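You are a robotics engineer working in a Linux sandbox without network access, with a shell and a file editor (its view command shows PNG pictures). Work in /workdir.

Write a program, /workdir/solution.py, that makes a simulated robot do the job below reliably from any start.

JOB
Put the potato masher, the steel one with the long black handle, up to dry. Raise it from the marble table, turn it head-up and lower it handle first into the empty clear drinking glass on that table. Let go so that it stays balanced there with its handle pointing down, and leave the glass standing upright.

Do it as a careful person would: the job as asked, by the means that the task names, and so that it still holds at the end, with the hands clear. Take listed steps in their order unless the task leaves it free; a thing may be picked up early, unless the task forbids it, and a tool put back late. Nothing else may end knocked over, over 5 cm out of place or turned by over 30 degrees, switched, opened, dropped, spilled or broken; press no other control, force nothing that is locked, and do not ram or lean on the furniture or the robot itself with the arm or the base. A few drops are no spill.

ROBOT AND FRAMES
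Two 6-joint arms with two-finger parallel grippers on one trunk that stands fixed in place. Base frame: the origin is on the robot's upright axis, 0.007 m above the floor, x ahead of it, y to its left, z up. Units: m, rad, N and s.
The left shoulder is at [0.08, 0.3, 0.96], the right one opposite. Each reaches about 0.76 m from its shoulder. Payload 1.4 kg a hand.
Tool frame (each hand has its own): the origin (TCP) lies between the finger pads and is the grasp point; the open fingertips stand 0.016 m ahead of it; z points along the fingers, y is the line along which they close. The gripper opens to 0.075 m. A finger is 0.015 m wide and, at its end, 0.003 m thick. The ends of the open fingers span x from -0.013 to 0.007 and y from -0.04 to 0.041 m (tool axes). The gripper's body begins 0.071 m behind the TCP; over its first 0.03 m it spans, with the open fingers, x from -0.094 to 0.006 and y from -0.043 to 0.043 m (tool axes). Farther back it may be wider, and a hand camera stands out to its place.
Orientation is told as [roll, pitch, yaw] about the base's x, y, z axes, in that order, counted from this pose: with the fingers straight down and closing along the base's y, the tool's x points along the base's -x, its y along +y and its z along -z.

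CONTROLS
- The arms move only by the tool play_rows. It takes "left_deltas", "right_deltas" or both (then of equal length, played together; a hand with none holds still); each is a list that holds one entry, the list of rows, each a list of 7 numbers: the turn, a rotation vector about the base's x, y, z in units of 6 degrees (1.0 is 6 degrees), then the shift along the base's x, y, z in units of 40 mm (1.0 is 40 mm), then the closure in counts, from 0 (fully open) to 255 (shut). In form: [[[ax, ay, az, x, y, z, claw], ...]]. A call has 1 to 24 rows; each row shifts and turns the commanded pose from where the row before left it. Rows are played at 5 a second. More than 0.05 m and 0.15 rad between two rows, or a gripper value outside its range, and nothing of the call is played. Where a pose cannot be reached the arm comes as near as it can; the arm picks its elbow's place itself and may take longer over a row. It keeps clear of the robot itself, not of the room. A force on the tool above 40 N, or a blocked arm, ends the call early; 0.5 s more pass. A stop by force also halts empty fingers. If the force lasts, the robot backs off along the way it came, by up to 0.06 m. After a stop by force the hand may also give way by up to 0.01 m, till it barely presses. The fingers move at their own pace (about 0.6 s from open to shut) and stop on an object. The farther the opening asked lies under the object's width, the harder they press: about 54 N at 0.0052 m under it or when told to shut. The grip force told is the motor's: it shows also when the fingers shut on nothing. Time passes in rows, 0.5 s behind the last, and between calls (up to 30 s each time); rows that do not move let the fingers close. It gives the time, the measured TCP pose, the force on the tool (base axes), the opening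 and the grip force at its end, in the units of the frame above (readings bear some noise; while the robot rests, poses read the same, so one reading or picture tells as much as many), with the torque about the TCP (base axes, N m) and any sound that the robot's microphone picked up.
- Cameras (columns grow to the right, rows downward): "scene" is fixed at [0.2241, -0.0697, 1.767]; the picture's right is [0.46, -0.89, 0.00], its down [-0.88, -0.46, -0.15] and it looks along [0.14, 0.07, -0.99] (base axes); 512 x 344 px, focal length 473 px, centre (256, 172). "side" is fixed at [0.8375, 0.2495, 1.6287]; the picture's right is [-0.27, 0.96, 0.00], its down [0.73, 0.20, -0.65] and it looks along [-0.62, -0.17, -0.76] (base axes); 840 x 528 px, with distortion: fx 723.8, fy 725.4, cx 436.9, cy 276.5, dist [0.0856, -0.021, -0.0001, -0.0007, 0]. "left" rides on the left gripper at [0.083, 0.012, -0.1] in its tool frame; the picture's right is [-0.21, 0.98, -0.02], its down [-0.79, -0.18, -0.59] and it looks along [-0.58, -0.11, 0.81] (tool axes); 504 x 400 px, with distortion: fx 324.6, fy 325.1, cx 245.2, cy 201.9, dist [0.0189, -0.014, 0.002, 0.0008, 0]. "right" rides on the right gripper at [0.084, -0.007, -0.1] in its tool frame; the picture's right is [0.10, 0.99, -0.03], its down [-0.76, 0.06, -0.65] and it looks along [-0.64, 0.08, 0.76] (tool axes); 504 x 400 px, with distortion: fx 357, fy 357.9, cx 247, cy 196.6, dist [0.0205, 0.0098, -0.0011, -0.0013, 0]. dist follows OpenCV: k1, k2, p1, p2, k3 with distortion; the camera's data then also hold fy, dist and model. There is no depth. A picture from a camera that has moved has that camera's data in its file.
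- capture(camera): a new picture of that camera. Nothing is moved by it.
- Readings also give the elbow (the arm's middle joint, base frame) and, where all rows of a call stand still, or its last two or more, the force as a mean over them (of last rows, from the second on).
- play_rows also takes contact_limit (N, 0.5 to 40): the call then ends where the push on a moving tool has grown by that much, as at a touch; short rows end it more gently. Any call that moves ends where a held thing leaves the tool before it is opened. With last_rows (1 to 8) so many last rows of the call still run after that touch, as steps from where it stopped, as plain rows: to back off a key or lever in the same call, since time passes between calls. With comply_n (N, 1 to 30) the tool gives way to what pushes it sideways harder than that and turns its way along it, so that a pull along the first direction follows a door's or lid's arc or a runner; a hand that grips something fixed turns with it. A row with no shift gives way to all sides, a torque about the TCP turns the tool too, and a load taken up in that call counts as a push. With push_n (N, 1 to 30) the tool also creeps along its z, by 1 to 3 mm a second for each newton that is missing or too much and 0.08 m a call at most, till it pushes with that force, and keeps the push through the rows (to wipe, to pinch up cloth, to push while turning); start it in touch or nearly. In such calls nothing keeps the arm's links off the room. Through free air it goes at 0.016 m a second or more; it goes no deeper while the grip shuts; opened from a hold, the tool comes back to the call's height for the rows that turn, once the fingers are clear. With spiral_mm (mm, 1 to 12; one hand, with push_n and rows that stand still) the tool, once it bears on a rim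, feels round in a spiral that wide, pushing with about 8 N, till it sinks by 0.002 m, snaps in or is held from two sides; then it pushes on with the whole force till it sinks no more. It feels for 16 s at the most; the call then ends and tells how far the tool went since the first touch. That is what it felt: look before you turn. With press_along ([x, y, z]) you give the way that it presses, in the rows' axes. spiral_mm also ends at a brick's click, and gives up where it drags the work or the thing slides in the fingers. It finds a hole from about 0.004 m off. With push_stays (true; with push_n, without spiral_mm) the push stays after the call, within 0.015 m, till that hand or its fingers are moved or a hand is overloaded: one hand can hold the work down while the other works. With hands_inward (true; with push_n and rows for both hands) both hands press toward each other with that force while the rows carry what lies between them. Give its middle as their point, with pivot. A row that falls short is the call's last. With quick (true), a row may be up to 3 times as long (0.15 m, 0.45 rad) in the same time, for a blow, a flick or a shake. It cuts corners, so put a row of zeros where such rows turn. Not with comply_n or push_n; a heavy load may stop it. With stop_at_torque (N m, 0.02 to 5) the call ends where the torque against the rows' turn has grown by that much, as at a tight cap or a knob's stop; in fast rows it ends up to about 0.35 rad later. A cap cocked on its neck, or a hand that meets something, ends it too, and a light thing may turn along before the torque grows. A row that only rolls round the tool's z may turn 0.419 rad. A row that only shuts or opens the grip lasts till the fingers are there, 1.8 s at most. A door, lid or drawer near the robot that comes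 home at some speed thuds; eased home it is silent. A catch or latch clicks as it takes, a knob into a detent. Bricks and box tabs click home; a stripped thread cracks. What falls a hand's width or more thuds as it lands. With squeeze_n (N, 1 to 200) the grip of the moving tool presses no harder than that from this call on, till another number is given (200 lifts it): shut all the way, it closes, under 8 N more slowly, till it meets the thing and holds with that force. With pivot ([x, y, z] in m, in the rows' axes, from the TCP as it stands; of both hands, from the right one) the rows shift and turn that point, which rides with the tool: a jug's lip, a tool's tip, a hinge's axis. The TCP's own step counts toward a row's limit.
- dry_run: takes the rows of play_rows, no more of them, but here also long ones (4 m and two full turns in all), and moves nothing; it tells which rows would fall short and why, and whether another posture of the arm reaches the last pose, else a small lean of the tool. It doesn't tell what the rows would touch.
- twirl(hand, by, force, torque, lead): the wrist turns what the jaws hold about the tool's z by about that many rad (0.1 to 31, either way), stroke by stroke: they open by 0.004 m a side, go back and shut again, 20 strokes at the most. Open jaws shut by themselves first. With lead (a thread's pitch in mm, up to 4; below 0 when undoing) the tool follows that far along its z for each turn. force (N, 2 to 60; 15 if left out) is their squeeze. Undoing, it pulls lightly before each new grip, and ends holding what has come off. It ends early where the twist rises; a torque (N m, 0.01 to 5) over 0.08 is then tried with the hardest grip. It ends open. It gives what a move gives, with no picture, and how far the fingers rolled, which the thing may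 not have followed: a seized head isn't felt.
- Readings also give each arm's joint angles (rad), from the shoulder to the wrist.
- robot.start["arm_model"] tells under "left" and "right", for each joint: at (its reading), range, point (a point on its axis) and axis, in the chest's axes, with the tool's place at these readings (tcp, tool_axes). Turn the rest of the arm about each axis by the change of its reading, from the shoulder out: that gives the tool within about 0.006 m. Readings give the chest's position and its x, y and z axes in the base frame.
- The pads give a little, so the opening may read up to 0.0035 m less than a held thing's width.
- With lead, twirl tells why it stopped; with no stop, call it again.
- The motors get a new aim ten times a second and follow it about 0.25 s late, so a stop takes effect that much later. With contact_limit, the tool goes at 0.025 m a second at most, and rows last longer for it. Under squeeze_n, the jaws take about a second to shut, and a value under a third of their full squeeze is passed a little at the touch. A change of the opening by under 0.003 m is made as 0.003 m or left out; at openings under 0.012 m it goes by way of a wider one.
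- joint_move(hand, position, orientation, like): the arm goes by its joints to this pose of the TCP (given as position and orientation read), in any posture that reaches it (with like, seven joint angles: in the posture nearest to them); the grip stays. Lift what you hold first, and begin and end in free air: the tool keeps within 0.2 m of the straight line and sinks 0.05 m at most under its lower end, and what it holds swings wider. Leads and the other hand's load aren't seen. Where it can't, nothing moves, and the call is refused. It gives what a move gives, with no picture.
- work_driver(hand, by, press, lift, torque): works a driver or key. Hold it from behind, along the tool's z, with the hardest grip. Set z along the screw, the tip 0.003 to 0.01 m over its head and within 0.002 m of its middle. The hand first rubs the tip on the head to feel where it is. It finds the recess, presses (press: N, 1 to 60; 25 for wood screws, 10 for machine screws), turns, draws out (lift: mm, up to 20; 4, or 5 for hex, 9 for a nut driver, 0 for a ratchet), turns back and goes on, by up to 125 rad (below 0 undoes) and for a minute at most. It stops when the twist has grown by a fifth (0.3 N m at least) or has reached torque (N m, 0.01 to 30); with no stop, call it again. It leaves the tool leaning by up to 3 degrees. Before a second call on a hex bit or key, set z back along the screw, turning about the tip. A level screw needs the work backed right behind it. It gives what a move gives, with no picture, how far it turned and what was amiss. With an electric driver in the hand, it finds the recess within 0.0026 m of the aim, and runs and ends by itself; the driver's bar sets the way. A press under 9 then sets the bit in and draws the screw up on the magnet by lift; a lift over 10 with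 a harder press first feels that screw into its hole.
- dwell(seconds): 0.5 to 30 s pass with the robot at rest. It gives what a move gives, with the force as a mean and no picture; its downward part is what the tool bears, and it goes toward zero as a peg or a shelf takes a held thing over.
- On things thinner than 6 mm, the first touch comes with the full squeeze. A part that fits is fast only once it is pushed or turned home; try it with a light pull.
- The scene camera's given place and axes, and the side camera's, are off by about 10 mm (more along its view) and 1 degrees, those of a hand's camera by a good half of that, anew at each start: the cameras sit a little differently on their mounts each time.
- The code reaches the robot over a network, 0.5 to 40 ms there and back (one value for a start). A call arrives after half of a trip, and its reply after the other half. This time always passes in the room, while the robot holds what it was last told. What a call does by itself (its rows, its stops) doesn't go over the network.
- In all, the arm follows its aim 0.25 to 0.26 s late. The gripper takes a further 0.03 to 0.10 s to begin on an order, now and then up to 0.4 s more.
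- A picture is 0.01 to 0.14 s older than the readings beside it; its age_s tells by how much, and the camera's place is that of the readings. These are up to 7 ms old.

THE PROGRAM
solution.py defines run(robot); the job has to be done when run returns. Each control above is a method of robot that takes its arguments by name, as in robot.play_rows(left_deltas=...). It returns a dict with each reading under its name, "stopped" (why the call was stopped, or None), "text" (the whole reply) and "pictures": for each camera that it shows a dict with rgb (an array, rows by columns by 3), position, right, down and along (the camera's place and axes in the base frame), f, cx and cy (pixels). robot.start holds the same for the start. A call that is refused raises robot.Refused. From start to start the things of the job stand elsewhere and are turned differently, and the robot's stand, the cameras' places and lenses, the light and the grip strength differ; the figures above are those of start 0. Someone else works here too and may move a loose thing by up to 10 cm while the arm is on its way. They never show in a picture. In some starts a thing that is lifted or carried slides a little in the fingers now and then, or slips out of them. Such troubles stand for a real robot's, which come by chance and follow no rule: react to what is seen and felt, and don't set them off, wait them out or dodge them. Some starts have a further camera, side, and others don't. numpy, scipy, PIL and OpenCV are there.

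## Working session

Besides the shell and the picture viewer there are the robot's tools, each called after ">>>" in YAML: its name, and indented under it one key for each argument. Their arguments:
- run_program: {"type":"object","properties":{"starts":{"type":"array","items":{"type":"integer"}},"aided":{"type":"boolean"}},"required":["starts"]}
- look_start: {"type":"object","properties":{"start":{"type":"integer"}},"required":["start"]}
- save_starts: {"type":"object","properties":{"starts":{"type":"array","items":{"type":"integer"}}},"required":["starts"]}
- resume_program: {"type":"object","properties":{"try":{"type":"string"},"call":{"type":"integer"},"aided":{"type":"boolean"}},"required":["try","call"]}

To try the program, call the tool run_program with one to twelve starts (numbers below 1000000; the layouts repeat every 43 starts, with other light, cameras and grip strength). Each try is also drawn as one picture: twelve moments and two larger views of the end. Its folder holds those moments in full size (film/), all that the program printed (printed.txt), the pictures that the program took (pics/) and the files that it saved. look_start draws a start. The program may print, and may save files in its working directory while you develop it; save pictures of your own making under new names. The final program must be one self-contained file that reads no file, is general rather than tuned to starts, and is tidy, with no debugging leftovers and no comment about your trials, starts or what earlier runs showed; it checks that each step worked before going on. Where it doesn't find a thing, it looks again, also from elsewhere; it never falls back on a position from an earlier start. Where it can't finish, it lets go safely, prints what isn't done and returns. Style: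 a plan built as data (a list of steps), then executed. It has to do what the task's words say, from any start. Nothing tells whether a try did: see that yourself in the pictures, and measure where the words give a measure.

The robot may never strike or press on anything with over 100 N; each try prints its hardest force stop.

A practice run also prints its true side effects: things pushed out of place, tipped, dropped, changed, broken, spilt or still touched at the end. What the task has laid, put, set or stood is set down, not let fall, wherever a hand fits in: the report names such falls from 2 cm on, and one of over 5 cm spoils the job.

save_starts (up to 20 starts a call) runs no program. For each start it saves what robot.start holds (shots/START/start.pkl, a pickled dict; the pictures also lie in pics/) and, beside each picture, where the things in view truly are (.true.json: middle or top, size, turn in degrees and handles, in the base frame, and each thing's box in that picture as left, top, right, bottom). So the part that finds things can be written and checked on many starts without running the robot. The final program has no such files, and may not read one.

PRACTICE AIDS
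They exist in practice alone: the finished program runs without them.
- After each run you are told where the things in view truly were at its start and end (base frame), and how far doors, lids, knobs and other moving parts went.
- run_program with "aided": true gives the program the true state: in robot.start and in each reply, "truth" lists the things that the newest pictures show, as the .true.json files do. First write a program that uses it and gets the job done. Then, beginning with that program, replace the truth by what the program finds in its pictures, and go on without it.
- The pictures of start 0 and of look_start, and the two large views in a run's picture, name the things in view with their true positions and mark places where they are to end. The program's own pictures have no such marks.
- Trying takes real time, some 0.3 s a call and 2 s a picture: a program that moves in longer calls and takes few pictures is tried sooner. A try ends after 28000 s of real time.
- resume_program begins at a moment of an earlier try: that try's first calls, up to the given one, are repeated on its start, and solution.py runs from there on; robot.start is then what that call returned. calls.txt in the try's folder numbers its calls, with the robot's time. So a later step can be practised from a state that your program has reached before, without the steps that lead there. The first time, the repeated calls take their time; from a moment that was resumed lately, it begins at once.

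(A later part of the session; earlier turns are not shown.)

View /workdir/tmp/s0.png

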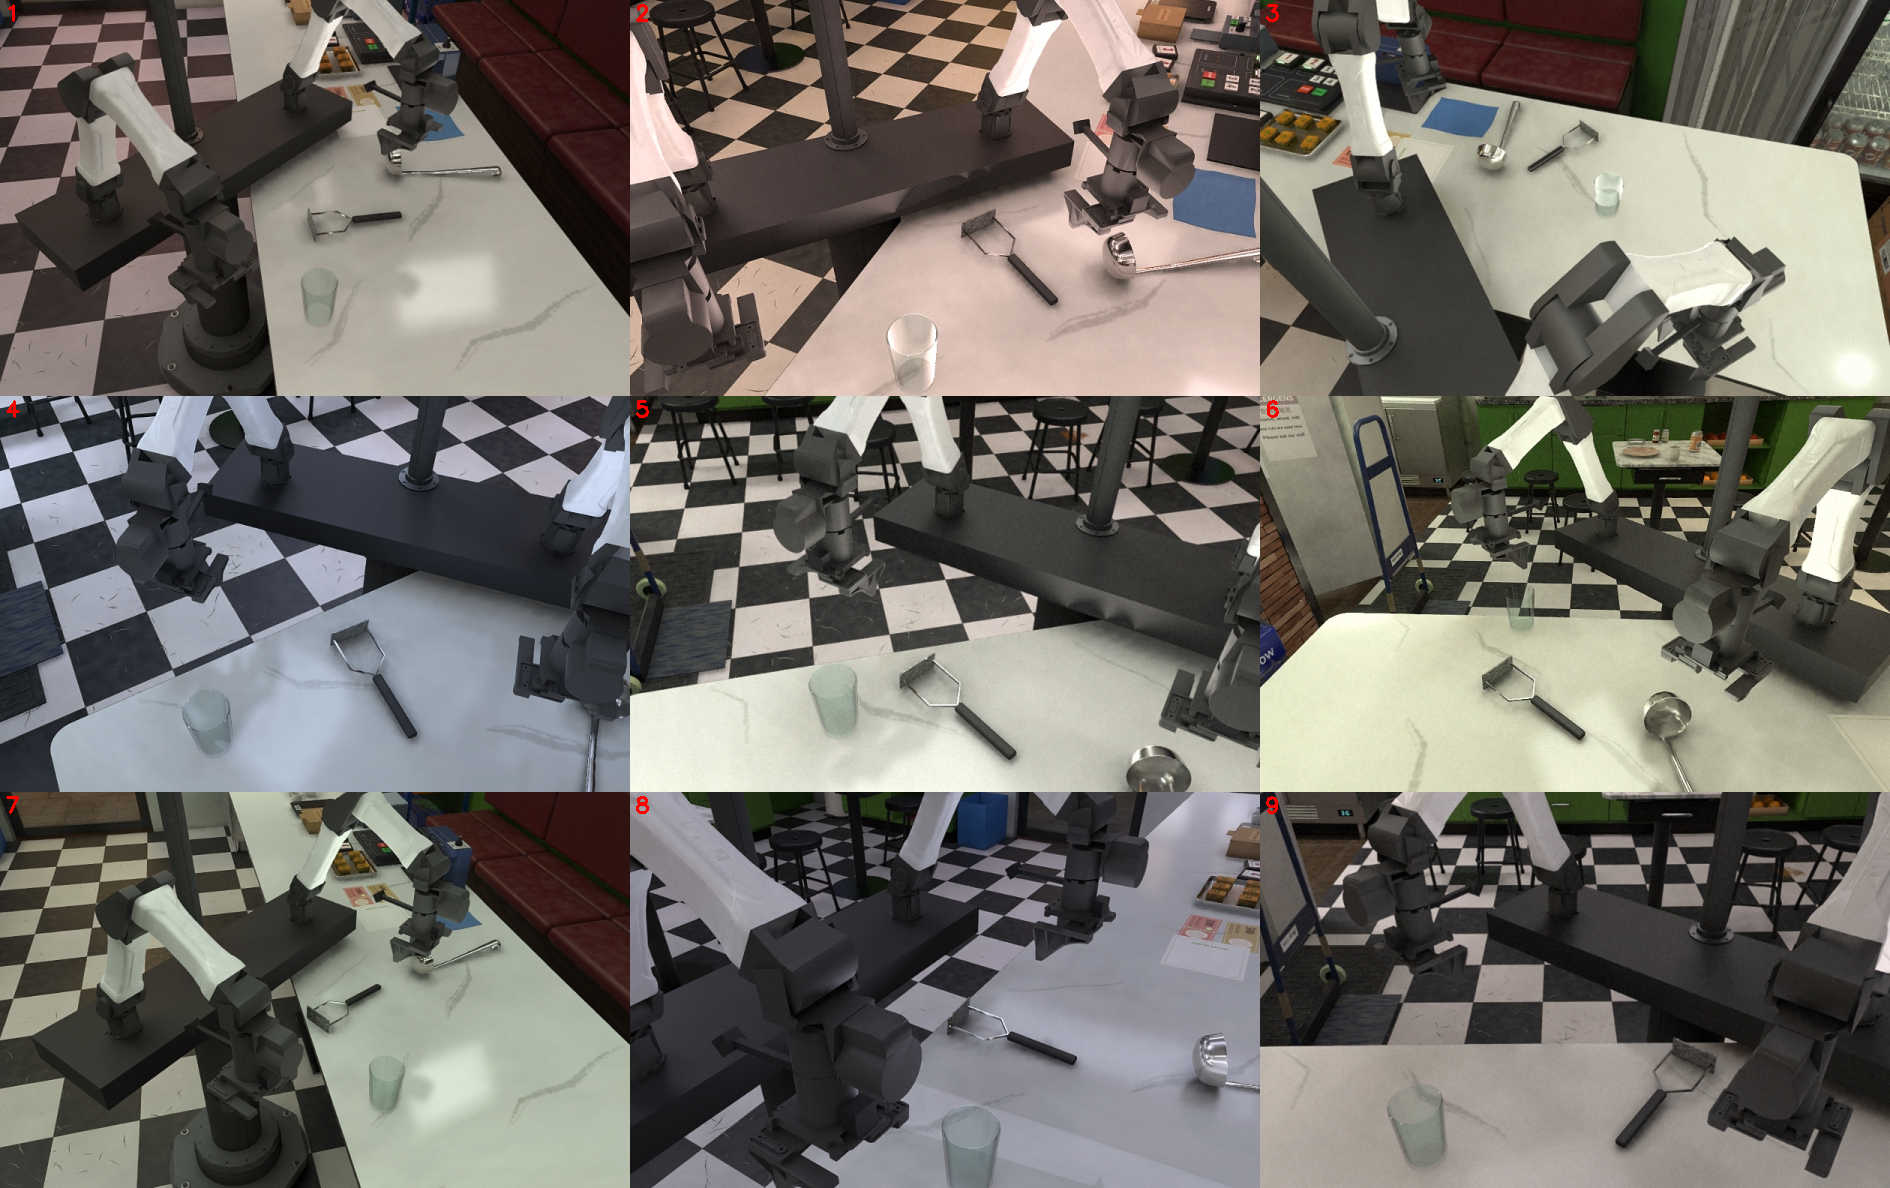

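View /workdir/tmp/crop_juice.png

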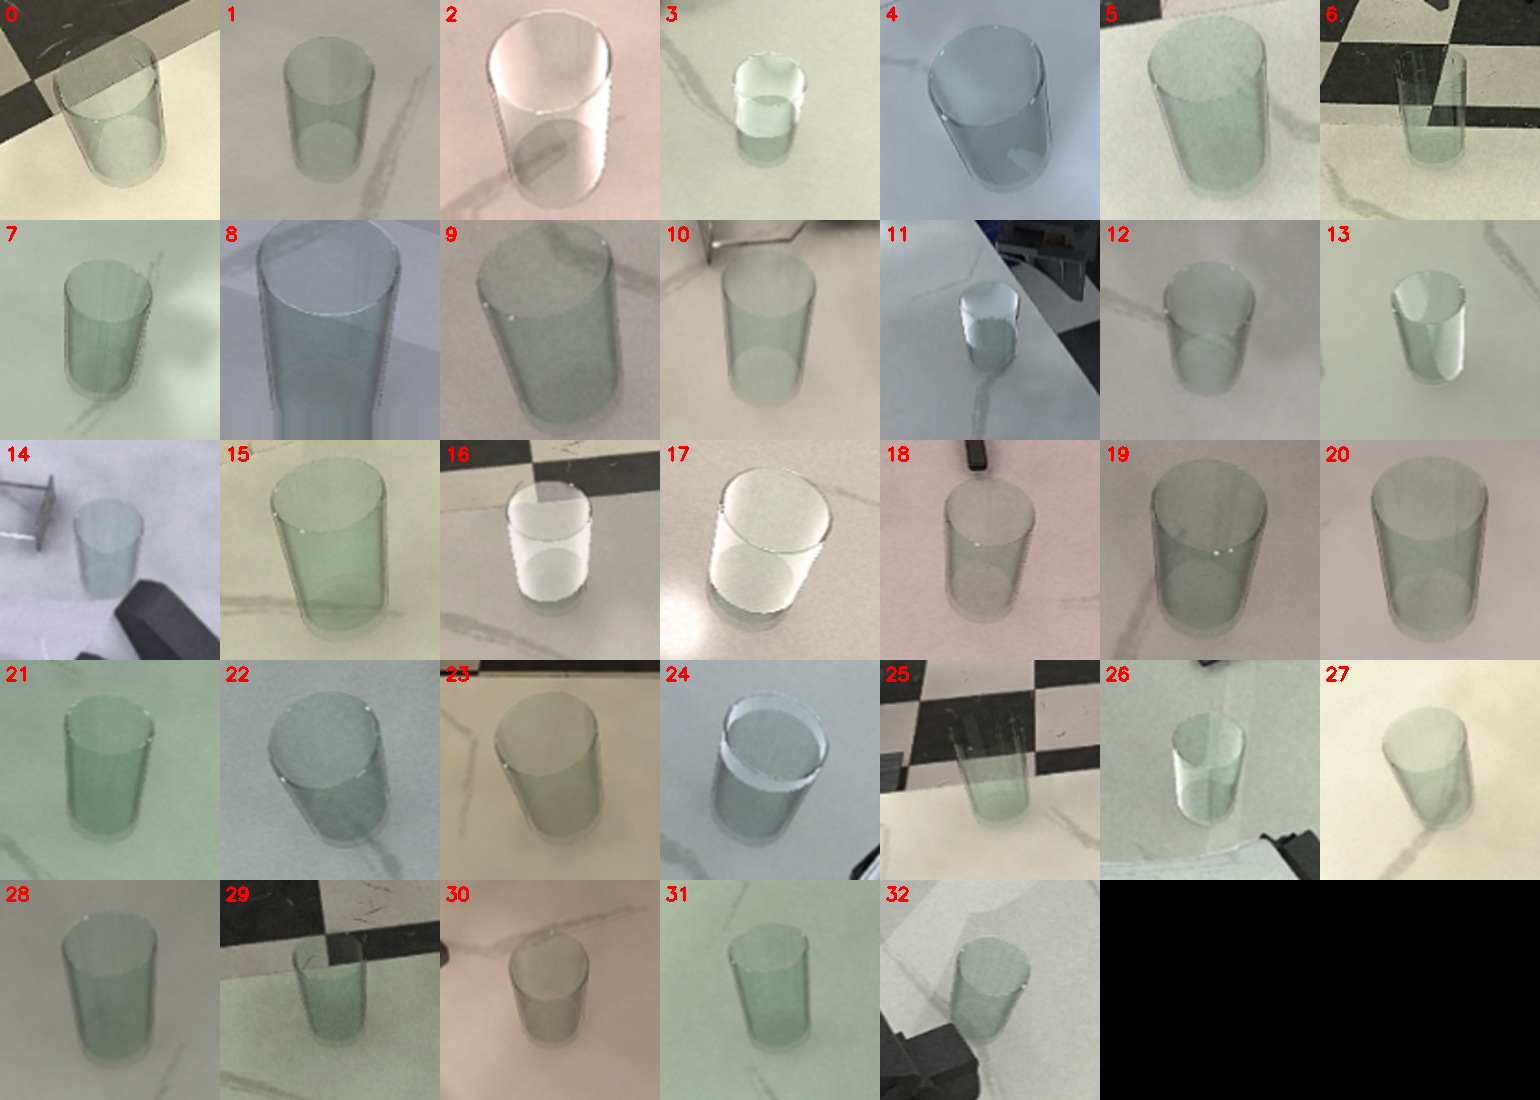

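View /workdir/tmp/crop_potat.png

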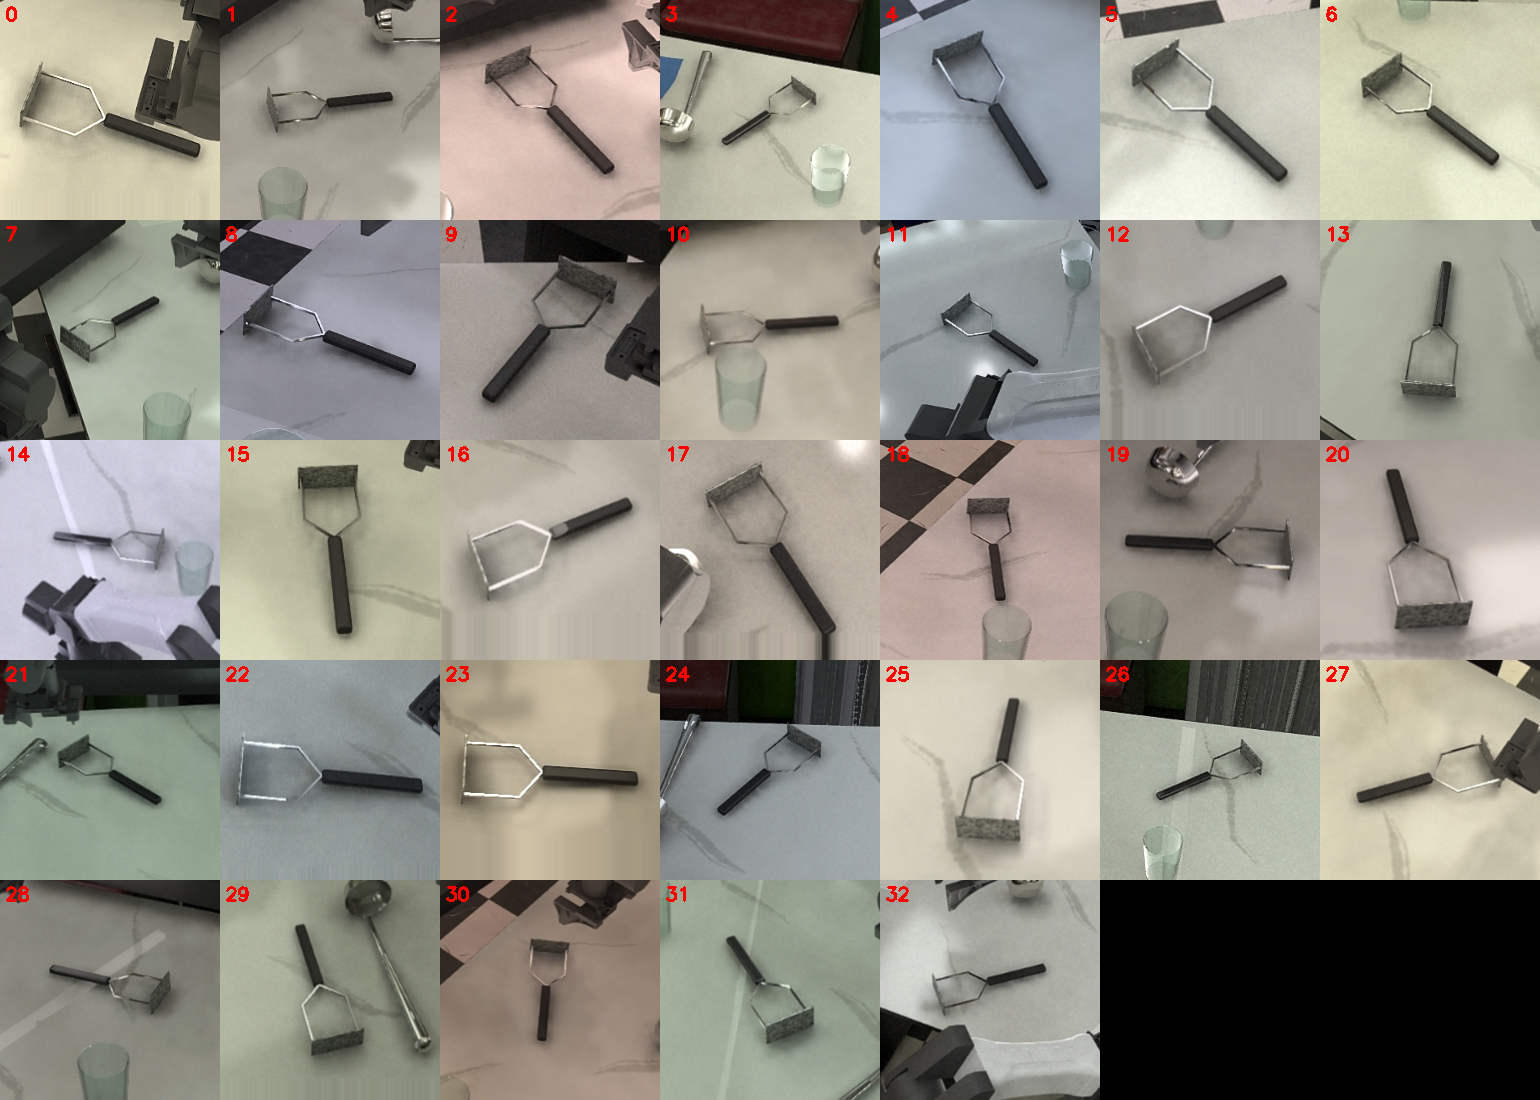

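```bash
cd /workdir; cat > kin.py <<'E'
import numpy as np
from scipy.spatial.transform import Rotation as Rot
def rot(axis,a): 
    axis=np.asarray(axis,float); return Rot.from_rotvec(axis/np.linalg.norm(axis)*a).as_matrix()
R0=np.diag([-1.,1,-1])
def R_of(rpy): return Rot.from_euler('xyz',rpy).as_matrix()@R0
def rpy_of(R): return Rot.from_matrix(R@R0).as_euler('xyz')
class Arm:
    def __init__(s,start,hand):
        m=start['arm_model'][hand]; s.m=m
        s.c=np.array(start['chest position']); s.at=np.array(m['at'])
        s.pt=np.array(m['point'])+s.c; s.ax=np.array(m['axis']); s.rng=np.array(m['range'])
        s.tcp=np.array(m['tcp'])+s.c; s.R=np.array(m['tool_axes']).T
    def fk(s,q,pts=False):
        R=np.eye(3);t=np.zeros(3);P=[]
        for i in range(7):
            P.append(R@s.pt[i]+t)
            if i==2: continue
            r=rot(s.ax[i],q[i]-s.at[i]); t=R@(s.pt[i]-r@s.pt[i])+t; R=R@r
        if pts: return R@s.tcp+t,R@s.R,np.array(P)
        return R@s.tcp+t,R@s.R
if __name__=='__main__':
    import pickle
    np.set_printoptions(precision=4,suppress=True)
    for i in (0,3,24,12):
        d=pickle.load(open(f'shots/{i}/start.pkl','rb'))
        for h in ('left','right'):
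            a=Arm(d,h)
            p,R,P=a.fk([0,0,0,np.pi/2,0,np.pi/2,0],True)
            print(i,h,p,'\n',R,'\n',P) if i in(0,3) else print(i,h,p)
            print(np.abs(R_of(d[h+'_orientation'])-a.R).max(), d[h+'_joint angles'])
E
python3 kin.py
```

```text
0 left [0.5651 0.3    1.2402] 
 [[ 0.0002  0.      1.    ]
 [-0.      1.     -0.    ]
 [-1.     -0.      0.0001]] 
 [[0.0599 0.3    0.9192]
 [0.0799 0.3    0.9601]
 [0.0799 0.3    0.9601]
 [0.0799 0.2999 1.2241]
 [0.3249 0.3    1.2841]
 [0.3989 0.3    1.3237]
 [0.4342 0.3    1.2841]]
0.0012001866654933382 [0.005, 0.466, 0.0, 1.628, 1.047, 1.576, -0.005]
0 right [ 0.5652 -0.3001  1.24  ] 
 [[-0.0001 -0.0001  1.    ]
 [-0.0001  1.      0.    ]
 [-1.     -0.      0.    ]] 
 [[ 0.0599 -0.3     0.9192]
 [ 0.0799 -0.3     0.9601]
 [ 0.0799 -0.3     0.9601]
 [ 0.0799 -0.2999  1.2241]
 [ 0.3249 -0.3     1.2841]
 [ 0.3989 -0.3001  1.3235]
 [ 0.4342 -0.3     1.2841]]
0.0007707976724970044 [-0.002, 0.469, 0.0, 1.63, 1.058, 1.578, -0.005]
3 left [0.5654 0.2999 1.2401] 
 [[ 0.     -0.      1.    ]
 [-0.0001  1.      0.    ]
 [-1.     -0.      0.    ]] 
 [[0.0602 0.3    0.9192]
 [0.0803 0.3    0.9601]
 [0.0803 0.3    0.9601]
 [0.0802 0.3    1.2241]
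 [0.3252 0.3    1.2841]
 [0.3992 0.3    1.3236]
 [0.4345 0.3    1.2842]]
0.0013649400452401322 [-1.005, 0.445, 0.0, 1.665, 1.03, 1.58, -1.002]
3 right [ 0.5655 -0.3     1.2401] 
 [[-0.0002 -0.0001  1.    ]
 [-0.0001  1.      0.0001]
 [-1.     -0.0001 -0.0002]] 
 [[ 0.0602 -0.3     0.9192]
 [ 0.0802 -0.3     0.9601]
 [ 0.0802 -0.3     0.9601]
 [ 0.0802 -0.3     1.2241]
 [ 0.3252 -0.3     1.2841]
 [ 0.3993 -0.2999  1.3235]
 [ 0.4345 -0.3     1.2841]]
0.0011060432451969965 [0.002, 0.466, 0.0, 1.63, 1.044, 1.574, -0.005]
24 left [0.5652 0.3    1.24  ]
0.0013990280157462794 [-0.803, 0.476, 0.0, 1.6, 1.051, 1.583, -0.803]
24 right [ 0.5652 -0.3     1.24  ]
0.0007999428334733915 [-0.003, 0.468, 0.0, 1.63, 1.047, 1.564, -0.005]
12 left [0.5655 0.2999 1.24  ]
0.0009981887383427937 [0.003, 0.464, 0.0, 1.618, 1.077, 1.581, -0.003]
12 right [ 0.5654 -0.3001  1.24  ]
0.0011139495152336315 [-0.005, 0.468, 0.0, 1.63, 1.045, 1.578, -0.005]
```

```bash
cd /workdir; cat > reach.py <<'E'
import numpy as np, json, pickle
from kin import *
RZ=np.array([[0,0,1],[0,1,0],[-1,0,0.]])
L1=0.264; L2=np.hypot(.245,.06); A2=np.arctan2(.06,.245)
def ik(side,p,R):
    """p (...,3), R(...,3,3) -> joints (psi,q2,q3,q4,gamma,rho), margin"""
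    W=p-R@np.array([0.044,0,0.1662])
    dx=W[...,0]-0.06; dy=W[...,1]-0.3*side
    psi=np.arctan2(dy,dx); r=np.hypot(dx,dy)
    c,s=np.cos(psi)[...,None],np.sin(psi)[...,None]
    M=R@RZ.T
    m0=c*M[...,0,:]+s*M[...,1,:]; m1=-s*M[...,0,:]+c*M[...,1,:]; m2=M[...,2,:]
    gam=np.arcsin(np.clip(m1[...,0],-1,1)); beta=np.arctan2(-m2[...,0],m0[...,0]); rho=np.arctan2(-m1[...,2],m1[...,1])
    u=r-0.074*np.cos(beta)-0.02; v=W[...,2]+0.074*np.sin(beta)-0.96
    D=np.hypot(u,v); Dc=np.clip(D,0.05,L1+L2-1e-6)
    a=np.arccos(np.clip((L1**2+Dc**2-L2**2)/(2*L1*Dc),-1,1))
    q2=np.pi/2-(np.arctan2(v,u)+a)
    e=np.arccos(np.clip((L1**2+L2**2-Dc**2)/(2*L1*L2),-1,1))
    q3=np.pi-e+A2
    q4=beta-q2-(q3-np.pi/2)
    marg=np.minimum.reduce([(L1+L2-D)*10,1.536-np.abs(q4),1.536-np.abs(gam),2.059-np.abs(rho),2.059-q2,q2+1.536,3.054-q3])
    return np.stack([psi,q2,q3,q4,gam,rho],-1),marg
if __name__=='__main__':
    np.set_printoptions(precision=3,suppress=True,linewidth=200)
    d=pickle.load(open('shots/3/start.pkl','rb'))
    for h,s in(('left',1),('right',-1)):
        a=Arm(d,h); q=[.3,.7,0,1.2,.5,1.9,.6]; p,R=a.fk(q); print(ik(s,p,R))
    def G(phi,roll,flip):
        # tool axes in masher frame (x = towards head, z = up when lying)
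        Rm=rot([1,0,0],roll)@rot([0,1,0],phi)@np.diag([1.,-1,-1])
        return Rm@rot([0,0,1],np.pi*flip)
    for i in range(33):
        T={x['name']:x for x in json.load(open(f'shots/{i}/pics/000_scene.true.json'))['things']}
        m=T['potato masher']; g=T['juice glass']; zt=g['foot_top_z'][0]
        yaw=np.radians(m['yaw']); M=rot([0,0,1],yaw)@rot([0,1,0],-np.radians(4))
        pg=np.array(m['centre'])+M@np.array([-0.005,0,0])
        out=[]
        for side in(1,-1):
          for flip in (0,1):
            ok=[];okp=[];okg=[]
            for ph in range(-60,61,10):
                best=-9;
                for roll in(0,-10,10,-20,20):
                    Gm=G(np.radians(ph),np.radians(roll),flip)
                    mg=min(ik(side,pg+np.array([0,0,dz]),M@Gm)[1] for dz in(0,0.08))
                    if mg>0.1: best=roll;break
                Gm=G(np.radians(ph),0,flip)
                az=np.radians(np.arange(0,360,5.))
                U=Rot.from_euler('z',az).as_matrix()@rot([0,1,0],-np.pi/2)
                mp=np.minimum(*[ik(side,np.array([g['centre'][0],g['centre'][1],zt+dz])+0*U[:,0],U@Gm)[1] for dz in(0.135,0.26)]).max()
                if best!=-9: okg.append((ph,best) if best else ph)
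                if mp>0.1: okp.append(ph)
            print(i,'L' if side>0 else 'R',flip,'pick',okg,'place',(okp[0],okp[-1]) if okp else None)
E
python3 reach.py | awk '!/pick \[\]/ || / 0 pick/'
```

```text
(array([-0.3  ,  0.701,  1.198,  0.501,  0.329, -0.6  ]), np.float64(0.5800756188077616))
(array([ 0.3  ,  0.701,  1.198,  0.501, -0.329,  0.6  ]), np.float64(0.5802120006638989))
0 L 0 pick [-60, -50, -40, -30, -20, -10, 0, 10, 20, 30, (40, -10)] place (10, 60)
0 L 1 pick [-50, -40, -30, -20, -10, 0, 10, 20, 30, 40, 50, 60] place (0, 60)
0 R 0 pick [(40, 20), 50, 60] place (10, 60)
1 L 0 pick [(-50, 20), (-40, 10), -30, -20, -10, 0, 10, 20, 30, 40, 50, 60] place None
1 L 1 pick [-20, -10, 0, 10, 20, 30, 40, 50, 60] place (-10, 30)
1 R 0 pick [(30, 20), 40, 50, 60] place (10, 60)
2 L 0 pick [-20, -10, 0, 10, 20, 30, 40, 50, 60] place (10, 40)
2 R 0 pick [(20, -20), (30, -10), (40, -10), 50, 60] place (10, 60)
3 L 0 pick [] place (10, 60)
3 L 1 pick [-60, -50, -40, -30, -20, -10, 0] place (0, 60)
3 R 0 pick [] place None
4 L 0 pick [(-40, 10), (-30, 10), -20, -10, 0, 10, 20, 30, 40, 50, 60] place None
4 L 1 pick [-20, -10, 0, 10, 20, 30, 40, 50, 60] place (-20, 0)
4 R 0 pick [20, 30, 40, 50, 60] place None
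5 L 0 pick [-60, -50, -40, -30, -20, -10, 0, (10, 10)] place None
5 L 1 pick [-60, -50, -40, -30, -20, (-10, 10), (0, 10), (10, 20), (20, 20)] place (-30, 10)
5 R 0 pick [(0, 20), 10, 20, 30, 40, 50, 60] place (10, 50)
6 L 0 pick [] place None
6 L 1 pick [-60, -50, (-40, 10), (-30, 10), (-20, 20), (-10, 20)] place (-10, 30)
6 R 0 pick [] place (10, 60)
7 L 0 pick [-60, -50, -40, -30, -20, -10, 0, 10, 20, 30, (40, -20)] place None
7 L 1 pick [(-60, -20), -50, -40, -30, -20, -10, 0, 10, 20, 30, 40, 50, 60] place (-10, 30)
7 R 0 pick [(20, 20), 30, 40, 50, 60] place (10, 20)
8 L 0 pick [(-10, 10), 0, 10, 20, 30, 40, 50, 60] place None
8 R 0 pick [(20, -20), (30, -10), (40, -10), 50, 60] place (10, 60)
9 L 0 pick [(-20, 10), -10, 0, 10, 20, 30, 40, 50, 60] place None
9 R 0 pick [(0, -20), (10, -10), 20, 30, 40, 50, 60] place None
10 L 0 pick [-60, -50, -40, -30, -20, -10, 0, 10, 20] place None
10 L 1 pick [-60, -50, -40, -30, -20, -10, 0, 10, 20, (30, 10), (40, 10)] place (-10, 30)
10 R 0 pick [(20, 20), 30, 40, 50, 60] place None
11 L 0 pick [] place None
11 L 1 pick [-60, -50, -40] place (-30, 20)
11 R 0 pick [] place (10, 60)
11 R 1 pick [-60, -50, (-40, 10), (-30, 20), (-20, 20)] place (0, 60)
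12 L 0 pick [] place (10, 40)
12 R 0 pick [(50, 20), (60, 20)] place None
13 L 0 pick [(-40, -20), (-30, -20), (-20, -20), (-10, -20), (0, -20), (10, -20)] place None
13 L 1 pick [(-60, -20), (-50, -20), (-40, -20), (-30, -20), (-20, -20), (-10, -20)] place (-10, 30)
13 R 0 pick [] place None
14 L 0 pick [] place (10, 50)
14 R 0 pick [(60, -10)] place (10, 60)
15 L 0 pick [(-10, 10), 0, 10, 20, 30, 40, 50, 60] place (10, 40)
15 R 0 pick [(40, -20), 50, 60] place (10, 60)
16 L 0 pick [] place None
16 L 1 pick [-60, -50, -40, -30] place (0, 40)
16 R 0 pick [(-50, 10), (-40, 10), (-30, 20), (-20, 20)] place (10, 60)
16 R 1 pick [(-60, 10), (-50, 10), (-40, 20), (-30, 20)] place (0, 60)
17 L 0 pick [(30, 20), 40, 50, 60] place None
17 R 0 pick [(-10, -10), 0, 10, 20, 30, 40, 50, 60] place None
18 L 0 pick [(20, -20), 30, 40, 50, 60] place None
18 R 0 pick [] place None
19 L 0 pick [] place (10, 50)
19 L 1 pick [-60, -50, -40, -30, -20, -10, 0, 10, 20, (30, -20)] place (0, 50)
19 R 0 pick [] place (10, 60)
19 R 1 pick [-60, -50, -40, (-30, 10), (-20, 20)] place (0, 60)
20 L 0 pick [] place None
20 L 1 pick [-60, -50, (-40, 10)] place (-10, 30)
20 R 0 pick [] place None
21 L 0 pick [] place None
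21 R 0 pick [-10, 0, 10, 20, 30, 40, 50, 60] place None
22 L 0 pick [] place None
22 L 1 pick [-60, -50, -40, -30, -20, -10, 0, (10, 10), (20, 20)] place (-30, 10)
22 R 0 pick [] place None
23 L 0 pick [-60, -50, -40, -30, -20, -10, 0, 10] place None
23 L 1 pick [-60, -50, -40, -30, -20, -10, 0, (10, 10), (20, 10), (30, 20)] place (-10, 40)
23 R 0 pick [(50, 20), (60, 10)] place (10, 60)
24 L 0 pick [] place None
24 L 1 pick [-60, -50, -40, -30] place (-20, 20)
24 R 0 pick [] place (10, 20)
25 L 0 pick [] place None
25 L 1 pick [-60, (-50, -10), (-40, -20), (-30, -20)] place (-30, 10)
25 R 0 pick [] place (10, 60)
25 R 1 pick [-60] place (0, 60)
26 L 0 pick [] place (30, 30)
26 L 1 pick [-60, (-50, -20)] place (0, 40)
26 R 0 pick [] place None
27 L 0 pick [0, 10, 20, 30, 40, 50, 60] place None
27 R 0 pick [(20, -20), (30, -20)] place (10, 50)
27 R 1 pick [(0, -20), (10, -20)] place (0, 50)
28 L 0 pick [(10, -20), (20, -10), 30, 40, 50, 60] place None
28 R 0 pick [-60, -50, -40, -30, -20, -10, (0, 10)] place None
28 R 1 pick [-60, -50, -40, -30, -20, -10, 0, 10, 20, (30, -10)] place (-20, 0)
29 L 0 pick [(-60, -10), (-50, -10), (-40, -10), (-30, -10), (-20, -10), (-10, -10), (0, -20)] place None
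29 L 1 pick [-60, (-50, -10), (-40, -10), (-30, -10), (-20, -20), (-10, -20)] place (-20, 20)
29 R 0 pick [] place (10, 60)
29 R 1 pick [-60, (-50, -20)] place (0, 60)
30 L 0 pick [(-10, -10), 0, 10, 20, 30, 40, 50, 60] place None
30 R 0 pick [(-10, -20)] place (10, 60)
30 R 1 pick [(-50, -20), (-40, -20), (-30, -20)] place (0, 60)
31 L 0 pick [(-10, -20), (0, -20), (10, -20), (20, -20), (30, -10), (40, -10), (50, -10), (60, -10)] place None
31 L 1 pick [(-20, -20), (-10, -20), (0, -20), (10, -10), (20, -10), (30, -10), (40, -10), (50, -10), (60, -20)] place (-30, 10)
31 R 0 pick [] place None
31 R 1 pick [-60, -50, -40, (-30, -20)] place (0, 40)
32 L 0 pick [0, 10, 20, 30, 40, 50, 60] place None
32 R 0 pick [(20, -20), (30, -10), (40, -10), 50, 60] place None
```

```bash
cd /workdir; mkdir -p exp; cat > exp/base.py <<'E'
import numpy as np, pickle, cv2
from scipy.spatial.transform import Rotation as Rot
np.set_printoptions(precision=4,suppress=True,linewidth=200)
def rot(axis,a):
    axis=np.asarray(axis,float); return Rot.from_rotvec(axis/np.linalg.norm(axis)*a).as_matrix()
X,Y,Z=np.eye(3); rad=np.radians
R0=np.diag([-1.,1,-1])
def R_of(rpy): return Rot.from_euler('xyz',rpy).as_matrix()@R0
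def rpy_of(R): return Rot.from_matrix(R@R0).as_euler('xyz')
RZ=np.array([[0,0,1],[0,1,0],[-1,0,0.]])
L1=0.264; L2=np.hypot(.245,.06); A2=np.arctan2(.06,.245)
SIDE={'left':1,'right':-1}
def ik(hand,p,R):
    side=SIDE[hand]
    W=p-R@np.array([0.044,0,0.1662])
    dx=W[...,0]-0.06; dy=W[...,1]-0.3*side
    psi=np.arctan2(dy,dx); r=np.hypot(dx,dy)
    c,s=np.cos(psi)[...,None],np.sin(psi)[...,None]
    M=R@RZ.T
    m0=c*M[...,0,:]+s*M[...,1,:]; m1=-s*M[...,0,:]+c*M[...,1,:]; m2=M[...,2,:]
    gam=np.arcsin(np.clip(m1[...,0],-1,1)); beta=np.arctan2(-m2[...,0],m0[...,0]); rho=np.arctan2(-m1[...,2],m1[...,1])
    u=r-0.074*np.cos(beta)-0.02; v=W[...,2]+0.074*np.sin(beta)-0.96
    D=np.hypot(u,v); Dc=np.clip(D,0.05,L1+L2-1e-6)
    a=np.arccos(np.clip((L1**2+Dc**2-L2**2)/(2*L1*Dc),-1,1))
    q2=np.pi/2-(np.arctan2(v,u)+a)
    e=np.arccos(np.clip((L1**2+L2**2-Dc**2)/(2*L1*L2),-1,1))
    q3=np.pi-e+A2
    q4=beta-q2-(q3-np.pi/2)
    marg=np.minimum.reduce([(L1+L2-D)*10,1.536-np.abs(q4),1.536-np.abs(gam),2.059-np.abs(rho),2.059-q2,q2+1.536,3.054-q3])
    return np.stack([psi,q2,q3,q4,gam,rho],-1),marg
def fk(hand,q):
    R=rot(Z,q[0]); p=np.array([.06,.3*SIDE[hand],.96])+R@[.02,0,0]
    R=R@rot(Y,q[1]); p=p+R@[0,0,L1]
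    R=R@rot(Y,q[2]-np.pi/2); p=p+R@[.245,0,.06]
    R=R@rot(Y,q[3]); p=p+R@[.074,0,0]
    R=R@rot(Z,q[4])@rot(X,q[5])@RZ
    return p+R@[.044,0,.1662],R
class Bot:
    def __init__(s,robot):
        s.r=robot; s.last=robot.start; s.log=[('start',{},robot.start)]
        s.cmd={h:s.pose(h) for h in SIDE}; s.claw={h:0 for h in SIDE}
    def pose(s,h): return np.array(s.last[h+'_position']),R_of(s.last[h+'_orientation'])
    def call(s,name,tag='',**kw):
        out=getattr(s.r,name)(**kw); s.log.append((name+':'+tag,dict(cmd=dict(s.cmd),kw=kw),out))
        if 'left_position' in out: s.last=out
        return out
    def follow(s,h,poses,tag='',**kw):
        rows=[];p0,Ra=s.cmd[h]
        for p,R in poses:
            rv=Rot.from_matrix(R@Ra.T).as_rotvec()
            rows.append([*map(float,rv/rad(6)),*map(float,(p-p0)/.04),s.claw[h]]); p0,Ra=p,R
        for k in range(0,len(rows),24):
            s.cmd[h]=poses[min(k+24,len(rows))-1]
            out=s.call('play_rows',tag,**{h+'_deltas':[rows[k:k+24]]},**kw)
            if out['stopped']: print('STOP',out['stopped']); s.cmd[h]=s.pose(h); break
        s.show(h,tag); return out
    def show(s,h,tag):
        p,R=s.pose(h); print(tag,h,'t',s.last['clock'],'p',p,'err',(p-s.cmd[h][0])*1e3,np.degrees(Rot.from_matrix(R@s.cmd[h][1].T).as_rotvec()),'F',s.last[h+'_contact_force'],'w',s.last[h+'_width'],s.last[h+'_finger_force'],list(s.last.get('pictures',{})))
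    def line(s,h,p,R=None,step=.03,tag='',**kw):
        p0,Ra=s.cmd[h]; R=Ra if R is None else R; p=np.asarray(p,float)
        rv=Rot.from_matrix(R@Ra.T).as_rotvec()
        n=int(max(1,np.ceil(np.linalg.norm(p-p0)/step),np.ceil(np.linalg.norm(rv)/.12)))
        return s.follow(h,[(p0+(p-p0)*t,Rot.from_rotvec(rv*t).as_matrix()@Ra) for t in np.arange(1,n+1)/n],tag,**kw)
    def joint(s,h,p,R,tag='',**kw):
        q0,_=ik(h,*s.cmd[h]); q1,m=ik(h,np.asarray(p,float),R); print('margin',m,q1)
        for n in range(1,200):
            P=[fk(h,q0+(q1-q0)*t) for t in np.arange(n+1)/n]
            if all(np.linalg.norm(a[0]-b[0])<.04 and Rot.from_matrix(a[1]@b[1].T).magnitude()<.13 for a,b in zip(P,P[1:])): break
        return s.follow(h,P[1:],tag,**kw)
    def grip(s,h,c,n=1,tag='grip',**kw):
        s.claw[h]=c; return s.follow(h,[s.cmd[h]]*n,tag,**kw)
    def cap(s,c,tag=''):
        return s.call('capture',tag,camera=c)
    def save(s): pickle.dump(s.log,open('log.pkl','wb'))
def thing(out,name):
    t=out['truth']
    if isinstance(t,dict): t=t.get('things',t)
    return [x for x in t if x['name']==name][0]
def G(phi,flip,roll=0):
    return rot(X,roll)@rot(Y,phi)@np.diag([1.,-1,-1])@rot(Z,np.pi*flip)
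def look_pose(start,hand,target,dist,elev,az):
    """tool pose whose camera looks at target"""
    c=start['pictures'][hand]; p=np.array(start[hand+'_position']); R=R_of(start[hand+'_orientation'])
    Rc=R.T@np.array([c['right'],c['down'],c['along']]).T; pc=R.T@(c['position']-p)
    along=np.array([np.cos(elev)*np.cos(az),np.cos(elev)*np.sin(az),-np.sin(elev)])
    best=None
    for roll in rad(np.arange(0,360,10)):
        r=np.cross(along,Z); r/=np.linalg.norm(r); r=rot(along,roll)@r
        Rt=np.array([r,np.cross(along,r),along]).T@Rc.T
        u,_,v=np.linalg.svd(Rt); Rt=u@v
        pt=target-along*dist-Rt@pc
        m=ik(hand,pt,Rt)[1]
        if best is None or m>best[0]: best=(m,pt,Rt)
    return best
E
cat > exp/e1.py <<'E'
def run(robot):
    b=Bot(robot)
    try:
        print(type(robot.start['truth']),str(robot.start['truth'])[:600])
        m=thing(robot.start,'potato masher'); g=thing(robot.start,'juice glass'); zt=g['foot_top_z'][0]
        M=rot(Z,rad(m['yaw']))@rot(Y,-rad(4)); pg=np.array(m['centre'])+M@[-.010,0,0]
        h='left'; Gm=G(rad(10),1); R=M@Gm
        out=b.line(h,b.cmd[h][0]+[0,0,.05],tag='up'); print(out['text']); print(out.keys())
        b.joint(h,pg+[0,0,.15],R,tag='hover'); o=b.cap(h); print(o['text'],o.keys())
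        b.line(h,pg+[0,0,.06],tag='low'); b.cap(h)
        b.line(h,pg+[0,0,.02],tag='lower'); b.cap(h)
        out=b.line(h,pg+[0,0,-.02],step=.004,tag='touch',contact_limit=5); print(out['text']); b.cap(h)
        b.line(h,b.cmd[h][0]+[0,0,.003],tag='back')
        b.grip(h,255,3); b.cap(h)
        b.line(h,b.cmd[h][0]+[0,0,.08],step=.015,tag='lift'); o=b.cap(h); print(thing(o,'potato masher'))
        gc=np.array([*g['centre'][:2],zt])
        az=np.arctan2(gc[1]-.3,gc[0]-.06)
        U=rot(Z,az)@rot(Y,-np.pi/2); Rp=U@Gm
        b.line(h,b.cmd[h][0]+[0,0,.12],step=.02,tag='lift')
        b.joint(h,gc+[0,0,.26]-.1*np.array([np.cos(az),np.sin(az),0]),Rp,tag='upright'); o=b.cap(h); print(thing(o,'potato masher'))
        b.line(h,gc+[0,0,.26],step=.02,tag='over'); o=b.cap('scene'); print(thing(o,'potato masher'))
        mm,pl,Rl=look_pose(robot.start,'right',gc+[0,0,.12],.3,rad(35),rad(60)); print(mm,pl)
        b.joint('right',pl,Rl,tag='look'); o=b.cap('right'); mt=thing(o,'potato masher'); print(mt)
        b.line(h,gc+[0,0,.18],step=.01,tag='in',contact_limit=6); o=b.cap('right'); print(thing(o,'potato masher'))
        out=b.line(h,gc+[0,0,.11],step=.005,tag='in',contact_limit=6); print(out['text']); o=b.cap('right'); print(thing(o,'potato masher')); b.cap('side'); b.cap(h)
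        b.grip(h,0,3); o=b.cap('right'); print(thing(o,'potato masher'))
        b.line(h,b.cmd[h][0]-.08*Rp[:,2],step=.01,tag='back'); o=b.cap('right'); print(thing(o,'potato masher'),thing(o,'juice glass'));b.cap('side'); b.cap('scene')
    finally: b.save()
E
cat exp/base.py exp/e1.py > solution.py
```

```text
(no output)
```

>>> run_program:
  starts: [0]
  aided: true

```text
start 0: the program ran to its end; ended at 37 s after 33 calls; force stops 0; side effects: juice glass was pushed out of place; juice glass is still touched; picture: runs/003_start0/film.png
truly, at the start (base frame, m): potato masher middle [0.409, 0.219, 0.765], turned -93.0 degrees; juice glass middle [0.416, -0.058, 0.805], turned -179.0 degrees; ladle middle [0.398, 0.489, 0.796], turned -162.0 degrees; paper napkin middle [0.111, 0.6, 0.753], its own corners [[0.097, 0.712, 0.754], [-0.001, 0.586, 0.753], [0.125, 0.488, 0.753], [0.223, 0.614, 0.753]], 100% lying open
truly, at the end (base frame, m): potato masher middle [0.406, 0.219, 0.765], turned -98.0 degrees; juice glass middle [0.359, -0.001, 0.806], turned 178.0 degrees
703  0.6436 -0.267  -0.8644]
look right t 21.8 p [ 0.3504 -0.1773  0.9715] err [ 0.0978  1.181  -0.5856] [ 0.196   0.2715 -0.1088] F [2.2, 0.8, 1.8] w 0.075 0.0 []
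{'name': 'potato masher', 'centre': [0.406, 0.219, 0.765], 'size': [0.259, 0.08, 0.04], 'yaw': -98.0, 'tilt': 4, 'foot_top_z': [0.737, 0.793], 'handles': [[0.411, 0.252, 0.763]]}
in left t 25.5 p [ 0.4165 -0.0583  0.9379] err [ 0.5 -0.3  4.9] [-0.043  -0.2623 -0.0595] F [-1.2, 2.4, 2.8] w 0.0 39.4 []
{'name': 'potato masher', 'centre': [0.406, 0.219, 0.765], 'size': [0.259, 0.08, 0.04], 'yaw': -98.0, 'tilt': 4, 'foot_top_z': [0.737, 0.793], 'handles': [[0.411, 0.252, 0.763]]}
in left t 29.0 p [ 0.4164 -0.0578  0.8659] err [0.4 0.2 2.9] [ 0.1084 -0.0889  0.0565] F [-0.3, -0.1, 2.2] w 0.0 39.0 []
clock: 29.0
left_position: [0.4164, -0.0578, 0.8659]
left_orientation: [0.014, -1.396, -0.801]
left_contact_force: [-0.3, -0.1, 2.2]
left_ft_torque: [0.08, 0.04, 0.01]
left_width: 0.0
left_finger_force: 39.0
left_joint angles: [0.787, 0.593, 0.0, 2.346, -1.194, 1.573, -0.002]
left_elbow: [0.178, 0.181, 1.1792]
right_position: [0.3504, -0.1773, 0.9715]
right_orientation: [-0.569, -0.163, 1.476]
right_contact_force: [1.5, 0.8, 1.1]
right_ft_torque: [0.04, 0.07, -0.01]
right_width: 0.075
right_finger_force: 0.1
right_joint angles: [0.642, -0.202, 0.0, 2.164, 0.648, 1.834, -0.859]
right_elbow: [0.0331, -0.32, 1.2189]
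left joints allow a turn about the tool's z of: [1.92, -1.92]
chest position: [-0.0001, 0.0, 0.9601]
chest axes: [[1.0, 0.0, 0.0], [0.0, 1.0, 0.0], [0.0, 0.0, 1.0]]
{'name': 'potato masher', 'centre': [0.406, 0.219, 0.765], 'size': [0.259, 0.08, 0.04], 'yaw': -98.0, 'tilt': 4, 'foot_top_z': [0.737, 0.793], 'handles': [[0.411, 0.252, 0.763]]}
grip left t 35.0 p [ 0.4156 -0.0589  0.8657] err [-0.4 -0.9  2.7] [-0.4188 -0.0492 -0.195 ] F [-0.3, 0.7, 2.5] w 0.0546 0.1 []
{'name': 'potato masher', 'centre': [0.406, 0.219, 0.765], 'size': [0.259, 0.08, 0.04], 'yaw': -98.0, 'tilt': 4, 'foot_top_z': [0.737, 0.793], 'handles': [[0.411, 0.252, 0.763]]}
back left t 37.3 p [ 0.3588 -0.0008  0.8661] err [ -1.6471   1.335  -10.7919] [ 1.0324  1.3368 -0.0266] F [1.8, -2.4, -4.6] w 0.0546 0.1 []
{'name': 'potato masher', 'centre': [0.406, 0.219, 0.765], 'size': [0.259, 0.08, 0.04], 'yaw': -98.0, 'tilt': 4, 'foot_top_z': [0.737, 0.793], 'handles': [[0.411, 0.252, 0.763]]} {'name': 'juice glass', 'centre': [0.359, -0.001, 0.806], 'size': [0.072, 0.068, 0.105], 'yaw': 178.0, 'tilt': 2, 'foot_top_z': [0.752, 0.861]}
```

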